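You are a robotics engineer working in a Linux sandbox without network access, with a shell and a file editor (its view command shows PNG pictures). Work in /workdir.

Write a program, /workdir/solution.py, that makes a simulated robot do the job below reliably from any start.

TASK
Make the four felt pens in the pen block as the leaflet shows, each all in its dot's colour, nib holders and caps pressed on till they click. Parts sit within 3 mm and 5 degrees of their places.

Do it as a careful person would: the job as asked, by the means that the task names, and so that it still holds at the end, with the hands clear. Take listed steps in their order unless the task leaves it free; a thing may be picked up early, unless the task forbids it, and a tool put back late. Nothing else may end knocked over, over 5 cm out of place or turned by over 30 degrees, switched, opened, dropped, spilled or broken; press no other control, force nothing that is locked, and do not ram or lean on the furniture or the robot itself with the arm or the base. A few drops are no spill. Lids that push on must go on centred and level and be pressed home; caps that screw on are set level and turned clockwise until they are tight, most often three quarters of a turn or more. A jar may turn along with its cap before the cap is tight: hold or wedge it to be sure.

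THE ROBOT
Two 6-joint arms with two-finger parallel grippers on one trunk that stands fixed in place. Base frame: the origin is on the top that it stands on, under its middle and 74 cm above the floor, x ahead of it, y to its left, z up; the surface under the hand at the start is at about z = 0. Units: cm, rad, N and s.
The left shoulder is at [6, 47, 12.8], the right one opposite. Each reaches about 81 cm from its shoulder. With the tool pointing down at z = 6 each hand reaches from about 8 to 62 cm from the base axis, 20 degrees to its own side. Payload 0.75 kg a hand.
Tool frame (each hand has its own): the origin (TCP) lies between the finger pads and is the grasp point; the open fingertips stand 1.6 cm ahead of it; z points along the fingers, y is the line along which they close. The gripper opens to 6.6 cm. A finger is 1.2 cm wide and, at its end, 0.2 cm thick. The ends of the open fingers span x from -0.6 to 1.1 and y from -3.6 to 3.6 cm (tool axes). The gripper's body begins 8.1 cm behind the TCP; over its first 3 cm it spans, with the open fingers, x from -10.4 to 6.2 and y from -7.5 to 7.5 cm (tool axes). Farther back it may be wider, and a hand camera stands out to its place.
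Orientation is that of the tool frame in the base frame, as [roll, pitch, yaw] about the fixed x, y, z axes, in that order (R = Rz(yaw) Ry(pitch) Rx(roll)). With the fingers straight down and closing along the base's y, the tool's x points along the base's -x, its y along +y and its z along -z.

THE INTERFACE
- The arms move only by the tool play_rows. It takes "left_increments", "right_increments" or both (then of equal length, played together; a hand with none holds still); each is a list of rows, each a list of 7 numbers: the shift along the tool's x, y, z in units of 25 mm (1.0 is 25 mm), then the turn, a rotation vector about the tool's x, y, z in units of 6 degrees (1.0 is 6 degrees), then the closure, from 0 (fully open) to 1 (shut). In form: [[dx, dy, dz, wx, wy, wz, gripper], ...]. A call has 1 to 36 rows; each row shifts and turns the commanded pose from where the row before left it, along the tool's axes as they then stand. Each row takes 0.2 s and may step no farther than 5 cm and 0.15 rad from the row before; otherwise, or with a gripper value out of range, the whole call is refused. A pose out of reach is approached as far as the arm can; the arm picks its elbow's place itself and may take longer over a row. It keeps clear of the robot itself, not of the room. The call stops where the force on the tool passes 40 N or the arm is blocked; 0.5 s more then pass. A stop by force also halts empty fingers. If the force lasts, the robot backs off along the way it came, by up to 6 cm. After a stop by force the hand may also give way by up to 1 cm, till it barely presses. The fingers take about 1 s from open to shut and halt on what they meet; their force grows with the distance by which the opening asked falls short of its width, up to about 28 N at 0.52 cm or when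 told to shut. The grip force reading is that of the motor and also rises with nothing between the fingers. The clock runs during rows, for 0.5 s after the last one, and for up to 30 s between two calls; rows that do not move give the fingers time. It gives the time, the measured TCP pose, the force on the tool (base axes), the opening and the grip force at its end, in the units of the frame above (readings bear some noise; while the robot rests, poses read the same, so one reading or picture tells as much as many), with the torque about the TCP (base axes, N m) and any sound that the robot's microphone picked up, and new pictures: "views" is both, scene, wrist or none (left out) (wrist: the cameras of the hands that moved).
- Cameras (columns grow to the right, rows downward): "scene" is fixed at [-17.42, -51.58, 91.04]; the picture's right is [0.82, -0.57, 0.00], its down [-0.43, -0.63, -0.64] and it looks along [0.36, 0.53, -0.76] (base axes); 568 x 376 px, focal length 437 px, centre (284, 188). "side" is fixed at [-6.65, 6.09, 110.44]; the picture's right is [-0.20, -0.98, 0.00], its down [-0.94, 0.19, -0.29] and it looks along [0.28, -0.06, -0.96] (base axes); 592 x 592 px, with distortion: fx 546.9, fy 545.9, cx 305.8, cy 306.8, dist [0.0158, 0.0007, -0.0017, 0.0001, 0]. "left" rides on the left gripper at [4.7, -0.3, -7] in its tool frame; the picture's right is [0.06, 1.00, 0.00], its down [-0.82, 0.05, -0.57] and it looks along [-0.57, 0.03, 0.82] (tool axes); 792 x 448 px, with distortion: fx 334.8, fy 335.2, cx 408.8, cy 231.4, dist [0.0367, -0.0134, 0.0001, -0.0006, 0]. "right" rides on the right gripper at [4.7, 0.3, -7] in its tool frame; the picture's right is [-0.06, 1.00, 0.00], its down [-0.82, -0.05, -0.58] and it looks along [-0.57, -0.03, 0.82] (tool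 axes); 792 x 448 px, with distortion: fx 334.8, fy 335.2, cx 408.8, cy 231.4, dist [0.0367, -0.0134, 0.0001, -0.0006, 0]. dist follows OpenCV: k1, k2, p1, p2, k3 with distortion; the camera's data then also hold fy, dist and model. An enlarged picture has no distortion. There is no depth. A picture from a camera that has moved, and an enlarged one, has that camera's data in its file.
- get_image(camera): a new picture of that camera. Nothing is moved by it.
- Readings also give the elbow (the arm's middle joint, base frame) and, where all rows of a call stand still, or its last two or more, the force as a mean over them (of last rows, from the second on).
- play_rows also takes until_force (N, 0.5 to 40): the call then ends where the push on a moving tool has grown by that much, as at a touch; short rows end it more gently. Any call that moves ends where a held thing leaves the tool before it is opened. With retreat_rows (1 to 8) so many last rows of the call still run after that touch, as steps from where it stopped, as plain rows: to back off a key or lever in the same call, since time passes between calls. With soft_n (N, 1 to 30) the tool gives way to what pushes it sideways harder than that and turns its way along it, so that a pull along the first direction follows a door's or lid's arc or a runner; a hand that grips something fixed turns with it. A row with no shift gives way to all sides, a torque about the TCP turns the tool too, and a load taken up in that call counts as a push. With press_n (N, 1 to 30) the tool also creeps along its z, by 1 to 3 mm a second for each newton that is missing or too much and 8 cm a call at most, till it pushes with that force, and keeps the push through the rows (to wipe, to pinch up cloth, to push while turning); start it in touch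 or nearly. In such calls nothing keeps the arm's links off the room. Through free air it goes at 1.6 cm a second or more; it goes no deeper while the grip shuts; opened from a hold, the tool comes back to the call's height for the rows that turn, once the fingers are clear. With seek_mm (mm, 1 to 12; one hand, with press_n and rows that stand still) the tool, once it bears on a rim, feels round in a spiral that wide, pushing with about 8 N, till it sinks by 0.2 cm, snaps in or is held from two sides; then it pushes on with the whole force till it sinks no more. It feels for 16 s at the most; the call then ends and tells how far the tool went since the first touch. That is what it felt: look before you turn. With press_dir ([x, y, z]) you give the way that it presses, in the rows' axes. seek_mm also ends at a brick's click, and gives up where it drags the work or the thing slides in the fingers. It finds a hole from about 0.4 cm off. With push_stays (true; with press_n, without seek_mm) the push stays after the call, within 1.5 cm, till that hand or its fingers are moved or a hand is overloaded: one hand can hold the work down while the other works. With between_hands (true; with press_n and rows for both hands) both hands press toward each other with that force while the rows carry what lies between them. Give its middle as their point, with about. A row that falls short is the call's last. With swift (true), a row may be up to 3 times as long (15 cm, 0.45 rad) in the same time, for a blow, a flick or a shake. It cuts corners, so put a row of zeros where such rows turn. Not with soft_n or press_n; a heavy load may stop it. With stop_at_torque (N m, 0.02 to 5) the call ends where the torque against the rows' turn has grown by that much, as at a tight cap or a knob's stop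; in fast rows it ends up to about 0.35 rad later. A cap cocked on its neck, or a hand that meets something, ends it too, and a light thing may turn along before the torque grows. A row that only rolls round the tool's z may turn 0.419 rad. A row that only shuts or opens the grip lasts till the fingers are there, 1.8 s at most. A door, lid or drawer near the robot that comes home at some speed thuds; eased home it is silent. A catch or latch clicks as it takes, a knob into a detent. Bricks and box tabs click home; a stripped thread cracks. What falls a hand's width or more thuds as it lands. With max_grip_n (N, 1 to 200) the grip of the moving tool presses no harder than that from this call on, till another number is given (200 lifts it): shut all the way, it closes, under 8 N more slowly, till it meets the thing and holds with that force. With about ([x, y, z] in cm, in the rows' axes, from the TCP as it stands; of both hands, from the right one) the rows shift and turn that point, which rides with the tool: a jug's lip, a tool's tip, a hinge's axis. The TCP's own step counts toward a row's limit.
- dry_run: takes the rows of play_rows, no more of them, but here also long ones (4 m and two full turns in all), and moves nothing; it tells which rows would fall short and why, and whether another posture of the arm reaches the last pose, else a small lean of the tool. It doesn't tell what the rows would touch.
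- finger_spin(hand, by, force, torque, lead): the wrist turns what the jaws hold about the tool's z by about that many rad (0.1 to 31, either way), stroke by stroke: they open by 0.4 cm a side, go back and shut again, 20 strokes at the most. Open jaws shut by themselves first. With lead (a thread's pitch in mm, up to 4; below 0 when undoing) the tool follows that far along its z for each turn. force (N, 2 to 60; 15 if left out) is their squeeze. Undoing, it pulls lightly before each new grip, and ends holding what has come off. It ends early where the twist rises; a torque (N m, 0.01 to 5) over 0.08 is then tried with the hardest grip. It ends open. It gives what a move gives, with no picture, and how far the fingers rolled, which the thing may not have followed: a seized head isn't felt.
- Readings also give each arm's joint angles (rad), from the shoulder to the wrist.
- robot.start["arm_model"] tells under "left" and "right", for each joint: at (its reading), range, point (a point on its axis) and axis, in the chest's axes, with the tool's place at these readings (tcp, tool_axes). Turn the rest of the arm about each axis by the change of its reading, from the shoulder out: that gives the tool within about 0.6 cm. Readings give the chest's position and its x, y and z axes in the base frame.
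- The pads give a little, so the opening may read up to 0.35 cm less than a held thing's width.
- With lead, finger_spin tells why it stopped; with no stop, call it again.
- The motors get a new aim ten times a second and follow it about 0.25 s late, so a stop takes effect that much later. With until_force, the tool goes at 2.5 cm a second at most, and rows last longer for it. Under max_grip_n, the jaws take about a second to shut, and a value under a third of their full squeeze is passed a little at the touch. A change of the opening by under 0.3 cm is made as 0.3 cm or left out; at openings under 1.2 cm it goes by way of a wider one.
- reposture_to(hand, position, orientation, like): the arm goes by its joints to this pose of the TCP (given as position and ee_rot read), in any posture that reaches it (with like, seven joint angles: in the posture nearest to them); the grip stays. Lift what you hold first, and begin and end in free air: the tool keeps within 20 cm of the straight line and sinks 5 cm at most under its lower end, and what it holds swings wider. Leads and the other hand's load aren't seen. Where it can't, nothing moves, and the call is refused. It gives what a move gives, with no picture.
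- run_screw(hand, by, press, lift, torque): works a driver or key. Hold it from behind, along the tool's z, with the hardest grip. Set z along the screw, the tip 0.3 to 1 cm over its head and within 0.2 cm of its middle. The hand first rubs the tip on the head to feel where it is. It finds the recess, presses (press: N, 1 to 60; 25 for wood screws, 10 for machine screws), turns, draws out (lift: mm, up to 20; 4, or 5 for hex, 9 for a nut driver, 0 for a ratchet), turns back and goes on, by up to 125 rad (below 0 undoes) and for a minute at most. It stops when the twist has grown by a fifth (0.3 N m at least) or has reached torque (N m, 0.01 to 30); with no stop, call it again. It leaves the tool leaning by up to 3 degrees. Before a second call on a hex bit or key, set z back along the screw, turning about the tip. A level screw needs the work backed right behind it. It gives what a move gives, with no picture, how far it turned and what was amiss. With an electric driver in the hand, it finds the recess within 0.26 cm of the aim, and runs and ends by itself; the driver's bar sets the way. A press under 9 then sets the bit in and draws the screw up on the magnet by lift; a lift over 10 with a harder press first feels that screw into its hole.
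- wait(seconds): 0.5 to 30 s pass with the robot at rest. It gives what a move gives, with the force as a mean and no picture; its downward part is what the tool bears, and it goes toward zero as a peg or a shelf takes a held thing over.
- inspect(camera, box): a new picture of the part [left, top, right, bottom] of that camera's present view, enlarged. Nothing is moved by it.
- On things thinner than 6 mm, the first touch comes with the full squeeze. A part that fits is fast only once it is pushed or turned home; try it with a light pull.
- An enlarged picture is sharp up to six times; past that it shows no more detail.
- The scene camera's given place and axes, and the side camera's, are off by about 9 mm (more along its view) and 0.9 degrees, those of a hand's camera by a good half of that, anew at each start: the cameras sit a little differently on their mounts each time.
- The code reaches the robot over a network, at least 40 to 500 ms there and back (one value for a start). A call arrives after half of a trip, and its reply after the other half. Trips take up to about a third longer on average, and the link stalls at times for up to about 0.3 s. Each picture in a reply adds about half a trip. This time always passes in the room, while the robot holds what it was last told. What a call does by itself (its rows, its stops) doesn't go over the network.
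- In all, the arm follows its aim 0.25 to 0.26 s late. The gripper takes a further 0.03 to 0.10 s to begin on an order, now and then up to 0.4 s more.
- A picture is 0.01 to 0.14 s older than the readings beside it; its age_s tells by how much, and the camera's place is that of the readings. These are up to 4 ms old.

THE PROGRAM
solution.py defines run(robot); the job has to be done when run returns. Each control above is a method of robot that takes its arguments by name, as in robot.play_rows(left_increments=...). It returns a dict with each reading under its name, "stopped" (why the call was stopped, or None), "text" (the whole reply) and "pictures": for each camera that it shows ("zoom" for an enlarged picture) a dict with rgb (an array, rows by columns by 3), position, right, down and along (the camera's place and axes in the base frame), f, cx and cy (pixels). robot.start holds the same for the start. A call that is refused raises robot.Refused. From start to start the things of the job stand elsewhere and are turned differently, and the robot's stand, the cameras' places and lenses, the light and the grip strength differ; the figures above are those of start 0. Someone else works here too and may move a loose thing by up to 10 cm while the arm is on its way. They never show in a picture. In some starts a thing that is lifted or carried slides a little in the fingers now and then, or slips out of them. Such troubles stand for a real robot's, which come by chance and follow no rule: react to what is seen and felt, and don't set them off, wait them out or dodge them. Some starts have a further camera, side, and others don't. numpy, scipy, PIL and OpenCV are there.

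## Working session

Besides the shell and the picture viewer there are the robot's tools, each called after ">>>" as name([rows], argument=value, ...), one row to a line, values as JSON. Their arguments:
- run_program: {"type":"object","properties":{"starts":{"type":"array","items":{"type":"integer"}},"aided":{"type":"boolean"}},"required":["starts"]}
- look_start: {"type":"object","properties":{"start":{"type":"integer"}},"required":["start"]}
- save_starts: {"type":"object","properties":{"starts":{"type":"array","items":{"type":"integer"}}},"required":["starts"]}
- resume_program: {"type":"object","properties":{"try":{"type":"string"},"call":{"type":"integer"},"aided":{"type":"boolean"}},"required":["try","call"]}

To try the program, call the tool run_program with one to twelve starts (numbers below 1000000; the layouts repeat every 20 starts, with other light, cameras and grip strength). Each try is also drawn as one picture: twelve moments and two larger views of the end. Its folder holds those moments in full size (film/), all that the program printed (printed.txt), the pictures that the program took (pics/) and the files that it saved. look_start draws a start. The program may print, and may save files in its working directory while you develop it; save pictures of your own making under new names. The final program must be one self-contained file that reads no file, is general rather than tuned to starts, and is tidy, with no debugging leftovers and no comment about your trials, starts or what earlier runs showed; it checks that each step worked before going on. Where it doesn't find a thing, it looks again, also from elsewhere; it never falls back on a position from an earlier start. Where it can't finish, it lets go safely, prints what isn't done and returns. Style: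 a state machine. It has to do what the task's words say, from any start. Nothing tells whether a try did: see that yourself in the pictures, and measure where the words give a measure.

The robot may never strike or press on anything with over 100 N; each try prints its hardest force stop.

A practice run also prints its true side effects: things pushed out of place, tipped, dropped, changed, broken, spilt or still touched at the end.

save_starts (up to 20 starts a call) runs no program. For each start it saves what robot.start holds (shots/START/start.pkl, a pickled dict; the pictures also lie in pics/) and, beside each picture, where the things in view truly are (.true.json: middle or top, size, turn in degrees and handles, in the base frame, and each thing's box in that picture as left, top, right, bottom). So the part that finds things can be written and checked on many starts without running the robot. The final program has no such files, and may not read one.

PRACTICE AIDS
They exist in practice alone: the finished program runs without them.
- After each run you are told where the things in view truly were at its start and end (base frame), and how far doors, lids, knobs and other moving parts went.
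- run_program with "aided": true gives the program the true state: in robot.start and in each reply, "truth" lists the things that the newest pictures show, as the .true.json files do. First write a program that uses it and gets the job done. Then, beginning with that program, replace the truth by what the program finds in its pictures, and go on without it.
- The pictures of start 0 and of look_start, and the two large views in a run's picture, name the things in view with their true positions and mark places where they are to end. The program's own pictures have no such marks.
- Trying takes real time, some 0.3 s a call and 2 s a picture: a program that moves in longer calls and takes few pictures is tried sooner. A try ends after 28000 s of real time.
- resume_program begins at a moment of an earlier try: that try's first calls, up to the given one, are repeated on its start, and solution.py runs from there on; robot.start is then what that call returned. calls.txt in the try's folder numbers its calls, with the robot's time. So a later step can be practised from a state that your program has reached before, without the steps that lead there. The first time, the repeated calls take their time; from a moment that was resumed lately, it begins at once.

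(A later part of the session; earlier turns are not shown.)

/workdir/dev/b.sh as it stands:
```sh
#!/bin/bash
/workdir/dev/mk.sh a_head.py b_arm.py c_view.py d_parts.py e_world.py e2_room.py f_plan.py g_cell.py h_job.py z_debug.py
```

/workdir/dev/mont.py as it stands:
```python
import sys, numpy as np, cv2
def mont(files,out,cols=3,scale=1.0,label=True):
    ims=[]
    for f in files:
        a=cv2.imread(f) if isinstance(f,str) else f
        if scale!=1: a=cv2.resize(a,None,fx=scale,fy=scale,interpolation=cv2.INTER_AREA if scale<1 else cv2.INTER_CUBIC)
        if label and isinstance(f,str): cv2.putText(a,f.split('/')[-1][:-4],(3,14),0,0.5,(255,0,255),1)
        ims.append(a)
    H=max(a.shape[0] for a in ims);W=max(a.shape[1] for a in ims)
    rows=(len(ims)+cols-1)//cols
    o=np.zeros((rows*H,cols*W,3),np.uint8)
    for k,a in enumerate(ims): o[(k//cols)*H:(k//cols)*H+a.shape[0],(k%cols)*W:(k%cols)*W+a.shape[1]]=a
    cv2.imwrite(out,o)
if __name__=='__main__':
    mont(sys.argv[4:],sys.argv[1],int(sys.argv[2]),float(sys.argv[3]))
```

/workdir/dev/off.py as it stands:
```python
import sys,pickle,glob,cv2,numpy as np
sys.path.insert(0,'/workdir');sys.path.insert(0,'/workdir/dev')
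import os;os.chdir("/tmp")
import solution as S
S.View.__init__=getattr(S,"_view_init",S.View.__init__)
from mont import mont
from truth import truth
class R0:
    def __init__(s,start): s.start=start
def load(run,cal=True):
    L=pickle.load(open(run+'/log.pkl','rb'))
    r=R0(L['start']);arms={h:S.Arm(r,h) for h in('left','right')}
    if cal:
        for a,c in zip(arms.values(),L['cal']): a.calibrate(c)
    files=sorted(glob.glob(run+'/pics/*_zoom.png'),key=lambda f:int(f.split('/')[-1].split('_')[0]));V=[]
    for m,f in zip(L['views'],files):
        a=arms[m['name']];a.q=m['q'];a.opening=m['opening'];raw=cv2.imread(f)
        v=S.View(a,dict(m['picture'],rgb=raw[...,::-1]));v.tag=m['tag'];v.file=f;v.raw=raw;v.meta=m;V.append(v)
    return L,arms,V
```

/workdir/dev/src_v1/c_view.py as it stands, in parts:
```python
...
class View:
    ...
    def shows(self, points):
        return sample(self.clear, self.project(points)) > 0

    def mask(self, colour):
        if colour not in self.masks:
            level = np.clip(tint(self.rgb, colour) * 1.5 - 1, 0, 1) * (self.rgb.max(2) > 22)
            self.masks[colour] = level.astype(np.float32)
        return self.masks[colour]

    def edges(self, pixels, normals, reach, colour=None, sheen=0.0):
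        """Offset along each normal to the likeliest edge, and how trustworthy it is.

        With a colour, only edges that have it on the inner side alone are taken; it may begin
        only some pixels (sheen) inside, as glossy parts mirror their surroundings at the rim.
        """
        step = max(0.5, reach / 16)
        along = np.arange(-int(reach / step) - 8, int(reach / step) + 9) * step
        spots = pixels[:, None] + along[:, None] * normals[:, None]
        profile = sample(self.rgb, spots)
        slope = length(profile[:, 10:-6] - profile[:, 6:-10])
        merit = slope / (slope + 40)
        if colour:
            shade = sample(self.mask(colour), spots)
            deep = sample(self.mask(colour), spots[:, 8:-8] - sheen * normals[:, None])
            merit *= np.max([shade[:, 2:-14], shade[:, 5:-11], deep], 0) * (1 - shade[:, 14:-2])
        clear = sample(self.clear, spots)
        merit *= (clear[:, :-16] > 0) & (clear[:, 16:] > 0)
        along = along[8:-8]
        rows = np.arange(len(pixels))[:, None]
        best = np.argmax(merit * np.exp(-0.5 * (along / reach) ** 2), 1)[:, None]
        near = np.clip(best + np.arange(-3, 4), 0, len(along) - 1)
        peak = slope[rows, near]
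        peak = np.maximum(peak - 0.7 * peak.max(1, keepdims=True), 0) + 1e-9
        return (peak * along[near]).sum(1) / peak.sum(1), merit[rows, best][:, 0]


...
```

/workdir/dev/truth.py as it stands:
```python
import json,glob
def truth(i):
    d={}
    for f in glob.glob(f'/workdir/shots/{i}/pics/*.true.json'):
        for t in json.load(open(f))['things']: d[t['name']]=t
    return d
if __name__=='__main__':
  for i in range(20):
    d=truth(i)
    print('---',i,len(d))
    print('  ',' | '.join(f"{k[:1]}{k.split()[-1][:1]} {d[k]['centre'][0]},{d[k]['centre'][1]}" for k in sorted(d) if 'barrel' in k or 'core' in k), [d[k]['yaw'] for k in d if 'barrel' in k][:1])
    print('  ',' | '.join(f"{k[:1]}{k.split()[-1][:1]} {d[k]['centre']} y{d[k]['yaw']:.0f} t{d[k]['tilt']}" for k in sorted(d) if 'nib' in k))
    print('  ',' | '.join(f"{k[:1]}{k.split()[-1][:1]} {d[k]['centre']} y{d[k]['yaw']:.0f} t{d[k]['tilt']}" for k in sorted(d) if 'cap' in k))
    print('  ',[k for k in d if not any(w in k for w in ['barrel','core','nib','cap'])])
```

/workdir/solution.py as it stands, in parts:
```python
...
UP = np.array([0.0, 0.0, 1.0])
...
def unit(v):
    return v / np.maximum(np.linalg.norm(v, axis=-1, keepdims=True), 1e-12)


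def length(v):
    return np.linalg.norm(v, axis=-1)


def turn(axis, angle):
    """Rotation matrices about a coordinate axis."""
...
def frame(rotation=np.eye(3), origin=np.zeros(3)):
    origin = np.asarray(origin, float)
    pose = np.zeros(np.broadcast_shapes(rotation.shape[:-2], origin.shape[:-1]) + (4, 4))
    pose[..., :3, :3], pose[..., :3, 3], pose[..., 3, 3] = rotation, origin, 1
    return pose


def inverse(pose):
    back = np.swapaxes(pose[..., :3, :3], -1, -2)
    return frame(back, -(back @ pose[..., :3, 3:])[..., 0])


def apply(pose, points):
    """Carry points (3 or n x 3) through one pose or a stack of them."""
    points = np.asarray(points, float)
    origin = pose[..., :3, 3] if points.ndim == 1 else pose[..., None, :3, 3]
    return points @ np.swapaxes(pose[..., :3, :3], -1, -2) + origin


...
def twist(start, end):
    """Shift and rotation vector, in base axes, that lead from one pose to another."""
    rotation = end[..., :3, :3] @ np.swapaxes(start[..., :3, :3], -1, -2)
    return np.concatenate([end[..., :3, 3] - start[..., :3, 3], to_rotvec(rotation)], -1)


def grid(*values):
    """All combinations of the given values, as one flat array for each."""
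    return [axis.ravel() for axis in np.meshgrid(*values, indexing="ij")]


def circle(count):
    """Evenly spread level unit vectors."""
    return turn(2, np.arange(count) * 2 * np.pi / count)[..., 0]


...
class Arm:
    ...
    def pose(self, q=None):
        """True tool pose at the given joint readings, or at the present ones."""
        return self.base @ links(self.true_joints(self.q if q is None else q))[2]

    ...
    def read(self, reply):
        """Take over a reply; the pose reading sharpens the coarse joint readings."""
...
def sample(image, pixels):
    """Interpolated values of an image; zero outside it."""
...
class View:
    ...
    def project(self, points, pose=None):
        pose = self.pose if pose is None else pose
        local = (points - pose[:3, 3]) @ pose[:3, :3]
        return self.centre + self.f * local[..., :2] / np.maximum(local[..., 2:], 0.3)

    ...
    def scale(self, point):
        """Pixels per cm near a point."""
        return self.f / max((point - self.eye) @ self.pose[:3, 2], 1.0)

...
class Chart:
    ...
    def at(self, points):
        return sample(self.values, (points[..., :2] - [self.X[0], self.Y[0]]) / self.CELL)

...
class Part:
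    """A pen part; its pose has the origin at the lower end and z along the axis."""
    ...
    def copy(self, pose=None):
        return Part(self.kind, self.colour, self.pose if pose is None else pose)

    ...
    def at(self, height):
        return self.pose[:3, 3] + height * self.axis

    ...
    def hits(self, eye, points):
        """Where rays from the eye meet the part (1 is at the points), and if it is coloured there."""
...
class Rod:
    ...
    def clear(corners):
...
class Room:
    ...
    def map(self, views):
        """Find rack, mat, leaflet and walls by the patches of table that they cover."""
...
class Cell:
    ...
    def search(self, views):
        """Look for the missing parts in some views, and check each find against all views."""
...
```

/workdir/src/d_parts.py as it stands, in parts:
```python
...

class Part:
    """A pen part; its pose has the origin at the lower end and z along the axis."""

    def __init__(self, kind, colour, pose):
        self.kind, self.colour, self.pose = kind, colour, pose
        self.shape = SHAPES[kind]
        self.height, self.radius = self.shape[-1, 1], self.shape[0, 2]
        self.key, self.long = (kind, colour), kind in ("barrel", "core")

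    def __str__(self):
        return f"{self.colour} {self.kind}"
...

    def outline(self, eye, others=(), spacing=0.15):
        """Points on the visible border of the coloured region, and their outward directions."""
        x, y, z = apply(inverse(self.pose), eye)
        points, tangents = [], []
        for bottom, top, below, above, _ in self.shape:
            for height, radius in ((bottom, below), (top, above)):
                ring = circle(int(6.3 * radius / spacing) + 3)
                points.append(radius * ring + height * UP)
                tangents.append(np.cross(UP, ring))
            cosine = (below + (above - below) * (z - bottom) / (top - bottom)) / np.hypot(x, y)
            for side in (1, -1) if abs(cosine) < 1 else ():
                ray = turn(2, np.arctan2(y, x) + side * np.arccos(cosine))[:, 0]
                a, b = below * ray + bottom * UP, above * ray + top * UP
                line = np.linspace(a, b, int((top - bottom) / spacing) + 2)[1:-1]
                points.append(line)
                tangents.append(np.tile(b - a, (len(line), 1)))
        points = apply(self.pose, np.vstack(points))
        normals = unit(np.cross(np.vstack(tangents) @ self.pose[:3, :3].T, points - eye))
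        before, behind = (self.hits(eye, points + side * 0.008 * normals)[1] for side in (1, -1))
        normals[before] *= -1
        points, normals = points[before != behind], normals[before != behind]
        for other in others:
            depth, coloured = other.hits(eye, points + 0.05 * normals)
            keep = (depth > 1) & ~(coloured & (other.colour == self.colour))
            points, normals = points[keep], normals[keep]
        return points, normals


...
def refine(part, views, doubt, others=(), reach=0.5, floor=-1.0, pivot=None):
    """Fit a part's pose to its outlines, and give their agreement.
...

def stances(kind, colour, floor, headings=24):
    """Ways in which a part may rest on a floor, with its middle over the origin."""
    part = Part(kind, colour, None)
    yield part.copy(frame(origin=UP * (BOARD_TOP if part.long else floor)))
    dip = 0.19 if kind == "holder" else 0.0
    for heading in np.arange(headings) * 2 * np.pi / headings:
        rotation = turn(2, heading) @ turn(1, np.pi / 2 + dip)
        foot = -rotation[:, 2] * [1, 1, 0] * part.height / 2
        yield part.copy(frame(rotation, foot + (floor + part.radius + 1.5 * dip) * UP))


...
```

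View /tmp/ov.png

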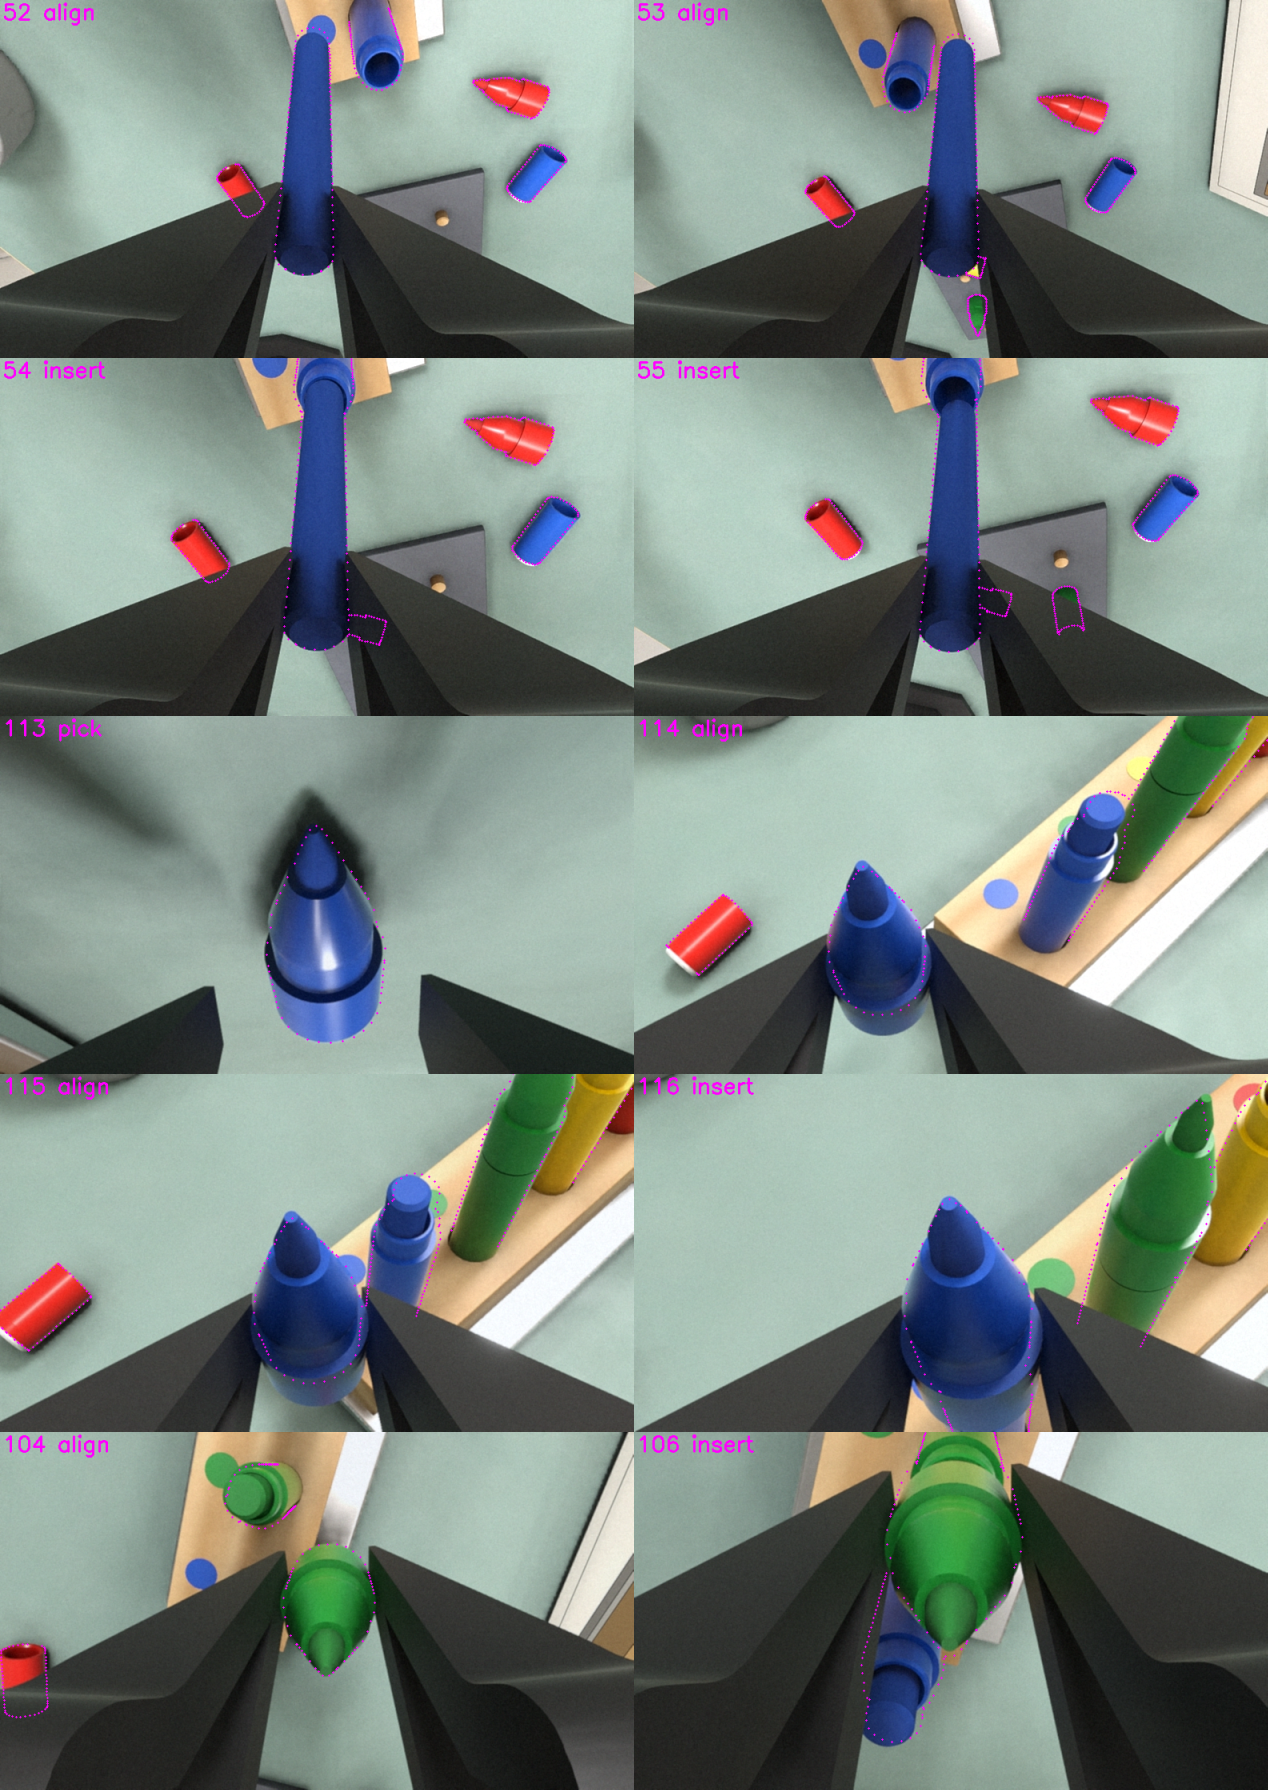

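```bash
cd /workdir/dev; cat > t14.py <<'E'
from off import *
from solution import *
np.set_printoptions(precision=2,suppress=True,linewidth=200,floatmode='fixed')
RINGS={'barrel':[(8.9,0.70)],'core':[],'holder':[],'cap':[]}
def lines(part,eye,spacing=0.12):
    x, y, z = apply(inverse(part.pose), eye)
    points, tangents = [], []
    rings={(h,r) for b,t,lo,hi,_ in part.shape for h,r in((b,lo),(t,hi))}|set(RINGS[part.kind])
    for height,radius in rings:
        ring = circle(int(6.3 * radius / spacing) + 3)
        points.append(radius * ring + height * UP);tangents.append(np.cross(UP, ring))
    for bottom, top, below, above, _ in part.shape:
        cosine = (below + (above - below) * (z - bottom) / (top - bottom)) / np.hypot(x, y)
        for side in (1, -1) if abs(cosine) < 1 else ():
            ray = turn(2, np.arctan2(y, x) + side * np.arccos(cosine))[:, 0]
            a, b = below * ray + bottom * UP, above * ray + top * UP
            line = np.linspace(a, b, int((top - bottom) / spacing/2) + 2)[1:-1]
            points.append(line);tangents.append(np.tile(b - a, (len(line), 1)))
    points = apply(part.pose, np.vstack(points))
    normals = unit(np.cross(np.vstack(tangents) @ part.pose[:3, :3].T, points - eye))
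    d=np.array([part.hits(eye, points + side * 0.008 * normals)[0] for side in (1, -1)])
    vis=d.max(0)>1-0.05/length(points-eye)
    return points[vis],normals[vis]
def strength(view,sigma):
    im=np.sqrt(view.rgb+4)
    if sigma>0.5: im=cv2.GaussianBlur(im,(0,0),sigma)
    gx,gy=cv2.Sobel(im,-1,1,0)/8,cv2.Sobel(im,-1,0,1)/8
    T=np.dstack([(gx*gx).sum(2),2*(gx*gy).sum(2),(gy*gy).sum(2)])*(sigma**2+1.2)
    return T
def score(view,T,pts,nrm,moves):
    px=view.project(pts);n=unit(view.project(pts+0.01*nrm)-px)
    P=view.project(apply(moves,pts))
    t=sample(T,P)
    a=np.sqrt(np.maximum(t[...,0]*n[:,0]**2+t[...,1]*n[:,0]*n[:,1]+t[...,2]*n[:,1]**2,0))
    b=np.sqrt(np.maximum(t[...,0]*n[:,1]**2-t[...,1]*n[:,0]*n[:,1]+t[...,2]*n[:,0]**2,0))
    s=np.maximum(a-b,0)
    return (s/(s+C)).mean(-1)
C=0.25
def fit(part,view,h,verbose=False):
    sc=view.scale(part.at(h));lever=max(h,part.height-h)
    for step,n,side in((0.1,7,0),(0.04,3,1),(0.02,2,1),(0.01,2,1)):
        T=strength(view,step*sc*0.6)
        pts,nrm=lines(part,view.eye)
        r=np.arange(-n,n+1)*step;s=np.arange(-side,side+1)*step
        x,y,z,tx,ty=grid(r,s,r,s/lever,r/lever)
        piv=part.pose@frame(origin=h*UP)
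        moves=piv@frame(turn(1,ty)@turn(0,tx),np.c_[x,y,z])@inverse(piv)
        v=score(view,T,pts,nrm,moves);k=v.argmax()
        part.pose=moves[k]@part.pose
        if verbose:print(step,x[k],z[k],ty[k],v[k])
    return v[k]
def draw2(v,p):
    im=v.raw.copy();im=(255*(im/255)**0.7).astype(np.uint8)
    for x,y in v.project(lines(p,v.eye,0.2)[0]): cv2.circle(im,(int(round(x)),int(round(y))),1,(255,0,255) if p.colour!='red' else (255,255,0),-1)
    c=v.project(p.ends).mean(0).astype(int);x0=int(np.clip(c[0]-150,0,im.shape[1]-300));return im[:,x0:x0+300]
if __name__=='__main__':
  import time
  L,arms,V=load('/workdir/runs/'+sys.argv[1]);ims=[];show=eval(sys.argv[2]);last=None
  for i,v in enumerate(V[:141]):
    m=v.meta
    if m['in_hand'] is None or v.tag=='check':last=None;continue
    if last is None: last=m['in_hand'];n=0;print()
    n+=1
    if n>4:continue
    p=Part(*m['part'],v.tool@last);h=apply(inverse(last),[0,0,1.0])[2]
    t=time.time();s=fit(p,v,h)
    print(i,str(p)[0]+p.kind[:2],'%.2f'%s,twist(frame(),inverse(last)@inverse(v.tool)@p.pose)[:5],end=' | ')
    if i in show: ims.append(draw2(v,p))
  print(time.time()-t);mont(ims,'/tmp/ov.png',4)
E
python3 t14.py 014_start0 "[28,52,53,98,104,106,114,116]"
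```

```text
28 bba 0.54 [-0.07 -0.06 -0.25 -0.01  0.05] | 29 bba 0.57 [-0.08 -0.10 -0.23 -0.01  0.05] | 30 bba 0.53 [-0.08 -0.09 -0.23 -0.01  0.05] | 
34 gba 0.69 [ 0.01  0.10  0.16  0.01 -0.01] | 35 gba 0.65 [ 0.04  0.10 -0.09  0.01  0.02] | 36 gba 0.64 [-0.20  0.08  0.18  0.01  0.02] | 
40 yba 0.69 [ 0.03  0.00  0.28 -0.00 -0.01] | 41 yba 0.71 [ 0.02 -0.01  0.28 -0.00 -0.01] | 42 yba 0.69 [ 0.03  0.00  0.28 -0.00 -0.01] | 
46 rba 0.71 [ 0.04  0.06  0.10  0.01 -0.00] | 47 rba 0.71 [ 0.06  0.07  0.10  0.01 -0.01] | 48 rba 0.66 [-0.14  0.05  0.10  0.00  0.01] | 
52 bco 0.74 [ 0.04  0.01 -0.32 -0.00  0.04] | 53 bco 0.70 [ 0.06  0.04 -0.41  0.00  0.05] | 54 bco 0.62 [-0.04  0.01 -0.53 -0.00  0.09] | 55 bco 0.71 [ 0.05  0.02 -0.42 -0.00  0.05] | 
80 gco 0.74 [ 0.21  0.06  0.01  0.00 -0.02] | 81 gco 0.65 [ 0.31  0.07 -0.52  0.00  0.01] | 82 gco 0.68 [ 0.08  0.04 -0.25  0.00  0.01] | 
86 yco 0.73 [ 0.10 -0.00  0.03 -0.00 -0.00] | 87 yco 0.77 [ 0.12 -0.00 -0.04 -0.00 -0.00] | 88 yco 0.62 [ 0.08  0.02 -0.59  0.00  0.05] | 
92 rco 0.68 [ 0.01  0.00  0.27 -0.00 -0.02] | 93 rco 0.72 [ 0.02 -0.00  0.12 -0.00 -0.00] | 94 rco 0.62 [-0.03  0.00  0.41 -0.00 -0.02] | 
98 rho 0.67 [-0.07 -0.01  0.08  0.02 -0.02] | 99 rho 0.69 [-0.06  0.00  0.08  0.02 -0.02] | 100 rho 0.70 [-0.07  0.00  0.06  0.02 -0.01] | 
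104 gho 0.62 [-0.01  0.03  0.28  0.01 -0.01] | 105 gho 0.63 [-0.00  0.00  0.24  0.00 -0.02] | 106 gho 0.44 [ 0.29  0.01  0.33  0.00 -0.08] | 107 gho 0.47 [ 0.36  0.01  0.34  0.00 -0.11] | 
111 bho 0.69 [-0.14  0.01  0.06 -0.02 -0.01] | 
114 bho 0.67 [-0.20  0.02  0.09 -0.01  0.01] | 115 bho 0.64 [-0.22  0.01  0.16 -0.01 -0.00] | 116 bho 0.64 [-0.22  0.02  0.12 -0.01  0.01] | 117 bho 0.74 [-0.10  0.04  0.16  0.02 -0.11] | 
124 yho 0.68 [-0.01 -0.01  0.12  0.01 -0.01] | 
127 yho 0.70 [-0.20 -0.00 -0.01  0.02  0.03] | 128 yho 0.74 [-0.21 -0.02 -0.01  0.01  0.03] | 129 yho 0.68 [-0.20 -0.02 -0.12  0.01  0.05] | 130 yho 0.56 [-0.35 -0.01 -0.23  0.02  0.11] | 0.25003767013549805
```

View /tmp/ov.png

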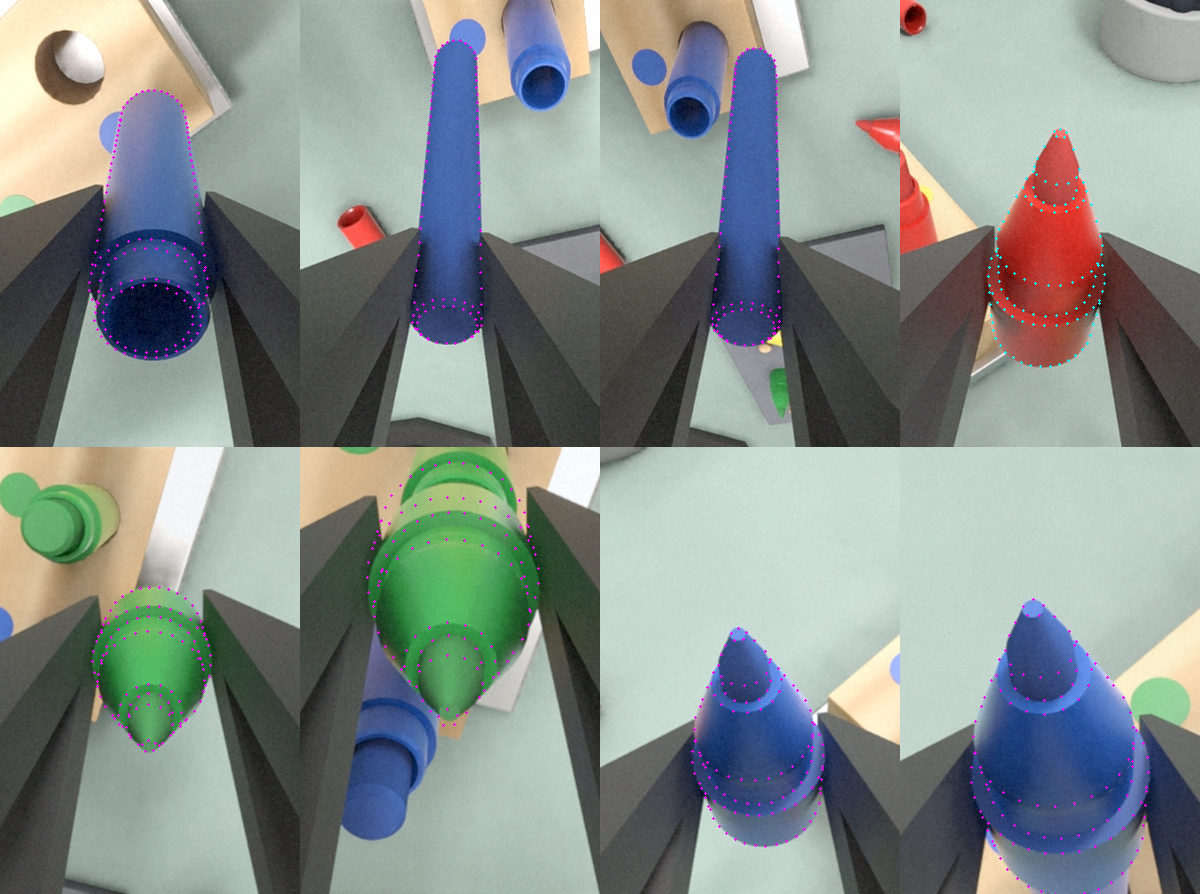

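```bash
cd /workdir; python3 - <<'E'
p='/workdir/src/c_view.py';s=open(p).read()
s=s.replace('''    def edges(self, pixels''','''    def gradients(self, blur):
        """Products of the picture's gradients (xx, 2xy, yy), after a blur in pixels."""
        image = cv2.GaussianBlur(np.sqrt(self.rgb + 4), (0, 0), max(blur, 0.3))
        x, y = cv2.Sobel(image, -1, 1, 0) / 8, cv2.Sobel(image, -1, 0, 1) / 8
        return np.dstack([(x * x).sum(2), 2 * (x * y).sum(2), (y * y).sum(2)]) * (blur**2 + 1.2)

    def edges(self, pixels''')
open(p,'w').write(s)
p='/workdir/src/d_parts.py';s=open(p).read()
a=s.index('    def outline(self');b=s.index('        before, behind =')
s=s[:a]+'''    def lines(self, eye, spacing):
        """Points on all rings and side lines, and directions across them as seen from the eye."""
        x, y, z = apply(inverse(self.pose), eye)
        points, tangents = [], []
        rings = {*map(tuple, self.shape[:, [0, 2]]), *map(tuple, self.shape[:, [1, 3]])}
        for height, radius in sorted(rings) + [BORE] * (self.kind == "barrel"):
            ring = circle(int(6.3 * radius / spacing) + 3)
            points.append(radius * ring + height * UP)
            tangents.append(np.cross(UP, ring))
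        for bottom, top, below, above, _ in self.shape:
            cosine = (below + (above - below) * (z - bottom) / (top - bottom)) / np.hypot(x, y)
            for side in (1, -1) if abs(cosine) < 1 else ():
                ray = turn(2, np.arctan2(y, x) + side * np.arccos(cosine))[:, 0]
                a, b = below * ray + bottom * UP, above * ray + top * UP
                line = np.linspace(a, b, int((top - bottom) / spacing) + 2)[1:-1]
                points.append(line)
                tangents.append(np.tile(b - a, (len(line), 1)))
        points = apply(self.pose, np.vstack(points))
        return points, unit(np.cross(np.vstack(tangents) @ self.pose[:3, :3].T, points - eye))

    def visible_lines(self, eye, others, spacing=0.15):
        """The lines that neither the part itself nor others hide."""
        points, normals = self.lines(eye, spacing)
        own = np.maximum(*(self.hits(eye, points + side * 0.008 * normals)[0] for side in (1, -1)))
        keep = own > 1 - 0.05 / length(points - eye)
        for other in others:
            keep &= other.hits(eye, points)[0] > 1 - 0.15 / length(points - eye)
        return points[keep], normals[keep]

    def outline(self, eye, others=(), spacing=0.15):
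        """Points on the visible border of the coloured region, and their outward directions."""
        points, normals = self.lines(eye, spacing)
'''+s[b:]
s=s.replace('''

class Part:''','''BORE = (8.9, 0.70)


class Part:''',1)
s=s.replace('''def stances(''','''def line_strength(view, gradients, points, normals, moves):
    """How clearly a view has edges along some lines, summed, for each of many small moves."""
    x, y = unit(view.project(points + 0.01 * normals) - view.project(points)).T
    products = sample(gradients, view.project(apply(moves, points)))
    across, along = (np.sqrt(np.maximum((products * np.stack(weights, 1)).sum(-1), 0))
                     for weights in ((x * x, x * y, y * y), (y * y, -x * y, x * x)))
    edge = np.maximum(across - along, 0)
    return (edge / (edge + 0.3)).sum(-1)


def sharpen(part, views, doubt, pivot, others=(), floor=-1.0, held=False):
    """Fit a part to close views by all its lines, creases too, in an annealed random search.

    doubt is as for refine. A held part is given in the tool frame. Returns the mean strength
    of the lines, before and after.
    """
    random = np.random.default_rng(0)
    anchor = part.pose @ frame(origin=pivot * UP)
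    doubt = np.array(doubt)

    def moves(values):
        return frame(turn(0, values[..., 3]) @ turn(1, values[..., 4]), values[..., :3])

    best = np.zeros((1, 5))
    for spread in (0.3, 0.15, 0.08, 0.04, 0.02, 0.01):
        sights, designs = [], []
        for view in views:
            start = (view.tool if held else frame()) @ anchor @ moves(best[0])
            points, normals = part.copy(start @ frame(origin=-pivot * UP)).visible_lines(view.eye, others)
            keep = (points[:, 2] > floor) & (view.covers(points) if held else view.shows(points))
            if keep.sum() > 8:
                sights.append((view, start, points[keep], normals[keep]))
                local, across = apply(inverse(start), points[keep]), normals[keep] @ start[:3, :3]
                designs.append(np.c_[across, np.cross(local, across)[:, :2]])
        if not sights:
            return 0.0, 0.0
        design = np.vstack(designs)
        information = design.T @ design / len(design) / spread**2 + np.diag(1 / (1.5 * doubt) ** 2)
        noise = random.multivariate_normal(np.zeros(5), np.linalg.inv(information), 700)
        tries = np.vstack([np.zeros(5), best, best[random.integers(len(best), size=700)] + noise])
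        strength = sum(line_strength(
            view, view.gradients(0.22 * spread * view.scale(start[:3, 3])), points, normals,
            start @ inverse(moves(best[0])) @ moves(tries) @ inverse(start))
            for view, start, points, normals in sights) / len(design)
        order = np.argsort(0.004 * ((tries / doubt) ** 2).sum(1) - strength)
        best = tries[order[:12]]
    part.pose = anchor @ moves(best.mean(0)) @ frame(origin=-pivot * UP)
    return strength[0], strength[order[0]]


def stances(''')
open(p,'w').write(s)
p='/workdir/src/c_view.py';s=open(p).read()
s=s.replace('''    def mask(self, colour):''','''    def covers(self, points):
        """Whether points are in the picture, be it in front of the fingers or behind them."""
        pixels = self.project(points)
        return ((pixels > 4) & (pixels < np.array(self.clear.shape[::-1]) - 4)).all(-1)

    def mask(self, colour):''')
open(p,'w').write(s)
E
dev/b.sh; cd dev; cat > t15.py <<'E'
from off import *
from solution import *
np.set_printoptions(precision=2,suppress=True,linewidth=200,floatmode='fixed')
def draw2(v,p,others=(),w=300,z=1):
    im=v.raw.copy();im=(255*(im/255)**0.7).astype(np.uint8)
    for x,y in v.project(p.visible_lines(v.eye,others,0.2)[0]): cv2.circle(im,(int(round(x)),int(round(y))),1,(255,0,255) if p.colour!='red' else (255,255,0),-1)
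    c=v.project(p.ends).mean(0).astype(int);x0=int(np.clip(c[0]-w//2,0,im.shape[1]-w));return im[:,x0:x0+w]
if __name__=='__main__':
  import time
  L,arms,V=load('/workdir/runs/'+sys.argv[1]);ims=[];show=eval(sys.argv[2]);last=None
  for i,v in enumerate(V[:141]):
    m=v.meta
    if m['in_hand'] is None or v.tag=='check':last=None;continue
    if last is None: last=m['in_hand'];n=0;print()
    n+=1
    if n>3:continue
    p=Part(*m['part'],last);h=apply(inverse(last),[0,0,1.0])[2]
    t=time.time();s=sharpen(p,[v],(0.15,0.03,0.15,0.015,0.05),h,held=True)
    print(i,str(p)[0]+p.kind[:2],'%.2f %.2f'%s,twist(frame(),inverse(last)@p.pose)[:5],end=' | ')
    if n==3: print('run',twist(frame(),inverse(last)@V[i+1].meta['in_hand'])[:5] if V[i+1].meta['in_hand'] is not None else twist(frame(),inverse(last)@m['in_hand'])[:5],end='')
    if i in show: ims.append(draw2(v,p.copy(v.tool@p.pose)))
  print(time.time()-t);mont(ims,'/tmp/ov.png',4)
E
python3 t15.py 014_start0 "[28,34,52,106]"
```

```text
1904 ../solution.py

28 bba 0.42 0.60 [-0.15 -0.08  0.17 -0.02  0.01] | 29 bba 0.43 0.65 [-0.16 -0.08  0.21 -0.02  0.01] | 30 bba 0.39 0.58 [-0.18 -0.06  0.17 -0.01  0.02] | run [-0.15 -0.07  0.16 -0.01  0.02]
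34 gba 0.44 0.66 [-0.00  0.08  0.14  0.01 -0.00] | 35 gba 0.47 0.66 [-0.01  0.09  0.16  0.01 -0.00] | 36 gba 0.40 0.62 [-0.05  0.09  0.11  0.01  0.01] | run [0.00 0.09 0.09 0.01 0.00]
40 yba 0.44 0.64 [ 0.03 -0.00  0.22 -0.00 -0.00] | 41 yba 0.46 0.68 [ 0.02 -0.01  0.24 -0.00 -0.01] | 42 yba 0.46 0.64 [ 0.04 -0.02  0.19 -0.01 -0.01] | run [ 0.03 -0.01  0.24 -0.00 -0.01]
46 rba 0.51 0.67 [ 0.05  0.06  0.03  0.00 -0.00] | 47 rba 0.50 0.66 [ 0.03  0.05  0.08  0.00 -0.00] | 48 rba 0.45 0.65 [ 0.03  0.06  0.09  0.00 -0.00] | run [ 0.04  0.06  0.06  0.00 -0.00]
52 bco 0.68 0.74 [-0.04  0.02 -0.03 -0.00  0.01] | 53 bco 0.68 0.73 [-0.04  0.01 -0.03 -0.00  0.01] | 54 bco 0.64 0.70 [-0.07  0.02 -0.02 -0.00  0.01] | run [-0.76 -0.00 -0.05 -0.00  0.10]
80 gco 0.50 0.74 [ 0.21  0.07 -0.01  0.01 -0.02] | 81 gco 0.49 0.74 [ 0.21  0.07 -0.03  0.01 -0.02] | 82 gco 0.47 0.67 [ 0.14  0.05  0.02  0.00 -0.01] | run [ 0.18  0.06  0.10  0.00 -0.03]
86 yco 0.58 0.74 [ 0.13  0.00 -0.03 -0.00 -0.00] | 87 yco 0.63 0.78 [ 0.13  0.00 -0.06 -0.00 -0.00] | 88 yco 0.57 0.71 [ 0.05  0.01 -0.05 -0.00  0.01] | run [ 0.09  0.01  0.05 -0.00 -0.01]
92 rco 0.67 0.76 [ 0.08 -0.00 -0.06 -0.00  0.00] | 93 rco 0.63 0.74 [ 0.06  0.00 -0.01 -0.00  0.00] | 94 rco 0.58 0.69 [ 0.03  0.01 -0.05 -0.00  0.01] | run [ 0.03 -0.00  0.04 -0.00 -0.00]
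98 rho 0.38 0.65 [-0.06 -0.00  0.03  0.02 -0.01] | 99 rho 0.39 0.66 [-0.07 -0.00  0.07  0.02 -0.02] | 100 rho 0.34 0.67 [-0.07 -0.00  0.05  0.02 -0.01] | run [-0.03 -0.02 -0.07  0.01  0.02]
104 gho 0.30 0.57 [-0.02  0.02  0.25  0.01 -0.01] | 105 gho 0.35 0.58 [-0.01  0.01  0.21  0.00 -0.01] | 106 gho 0.34 0.62 [-0.00  0.02  0.31  0.01 -0.01] | run [ 0.23 -0.02  0.23 -0.00 -0.09]
111 bho 0.25 0.67 [-0.15  0.01  0.04 -0.01 -0.00] | 
114 bho 0.28 0.66 [-0.20 -0.01  0.08 -0.02  0.01] | 115 bho 0.27 0.61 [-0.20 -0.00  0.08 -0.02  0.01] | 116 bho 0.27 0.64 [-0.21 -0.00  0.10 -0.02  0.01] | run [ 0.60  0.08 -0.69 -0.01 -0.04]
124 yho 0.28 0.64 [-0.02 -0.01  0.09  0.00 -0.01] | 
127 yho 0.37 0.68 [-0.21 -0.00 -0.01  0.02  0.03] | 128 yho 0.35 0.71 [-0.22 -0.02  0.04  0.01  0.03] | 129 yho 0.29 0.67 [-0.22 -0.00  0.04  0.02  0.03] | run [-0.25 -0.02  0.03  0.02  0.04]0.30174875259399414
```

View /tmp/ov.png

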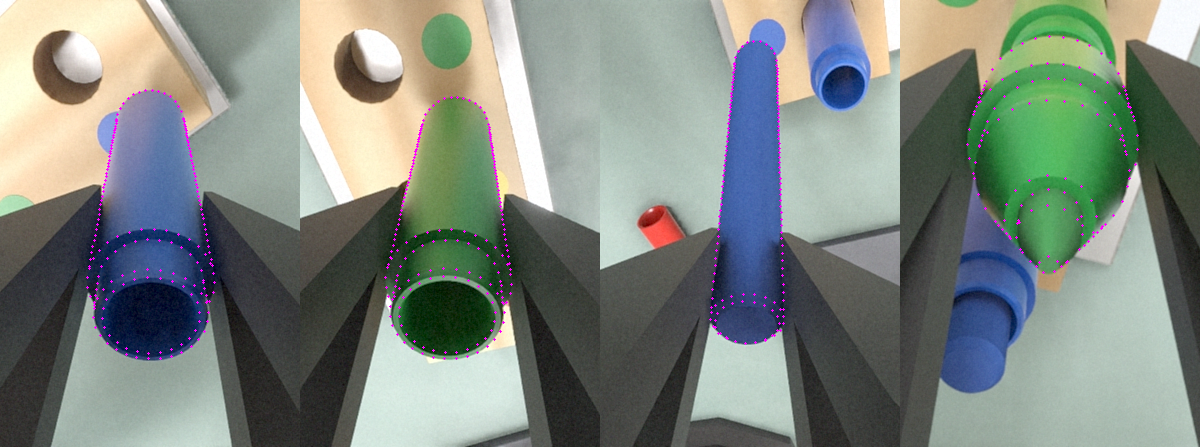

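```bash
cd /workdir/dev; wc -l src/*.py; cat src/a_head.py src/b_arm.py
```

```text
wc: 'src/*.py': No such file or directory
cat: src/a_head.py: No such file or directory
cat: src/b_arm.py: No such file or directory
```

```bash
cd /workdir/dev; cat src/c_view.py src/d_parts.py
```

```text
cat: src/c_view.py: No such file or directory
cat: src/d_parts.py: No such file or directory
```

```bash
cd /workdir; ls; cat dev/b.sh; ls src dev; wc -l src/*.py
```

```text
__pycache__
dev
notes.txt
pics
runs
shots
solution.py
src
start0
viz
#!/bin/bash
/workdir/dev/mk.sh a_head.py b_arm.py c_view.py d_parts.py e_world.py e2_room.py f_plan.py g_cell.py h_job.py z_debug.py
dev:
an1.py
an2.py
an3.py
b.sh
cal1.py
cal2.py
cal3.py
cal4.py
cal5.py
cal_block.pkl
cal_rack.pkl
e1.py
e2.py
e3.py
e4.py
exp_base.py
fake.py
feas.py
hand1.py
k2.py
kin.py
lag1.py
lag2.py
lag3.py
layouts.pkl
layouts.py
mk.sh
mont.py
off.py
ortho.py
ov.py
sheet.py
src_v1
t1.py
t10.py
t11.py
t12.py
t13.py
t14.py
t15.py
t2.py
t3.py
t4.py
t5.py
t6.py
t7.py
t8.py
t9.py
truth.py

src:
a_head.py
b_arm.py
c_view.py
d_parts.py
e2_room.py
e_world.py
f_plan.py
g_cell.py
h_job.py
z_debug.py
  109 src/a_head.py
  275 src/b_arm.py
  302 src/c_view.py
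  320 src/d_parts.py
  110 src/e2_room.py
  109 src/e_world.py
   69 src/f_plan.py
  167 src/g_cell.py
  398 src/h_job.py
   45 src/z_debug.py
 1904 total
```

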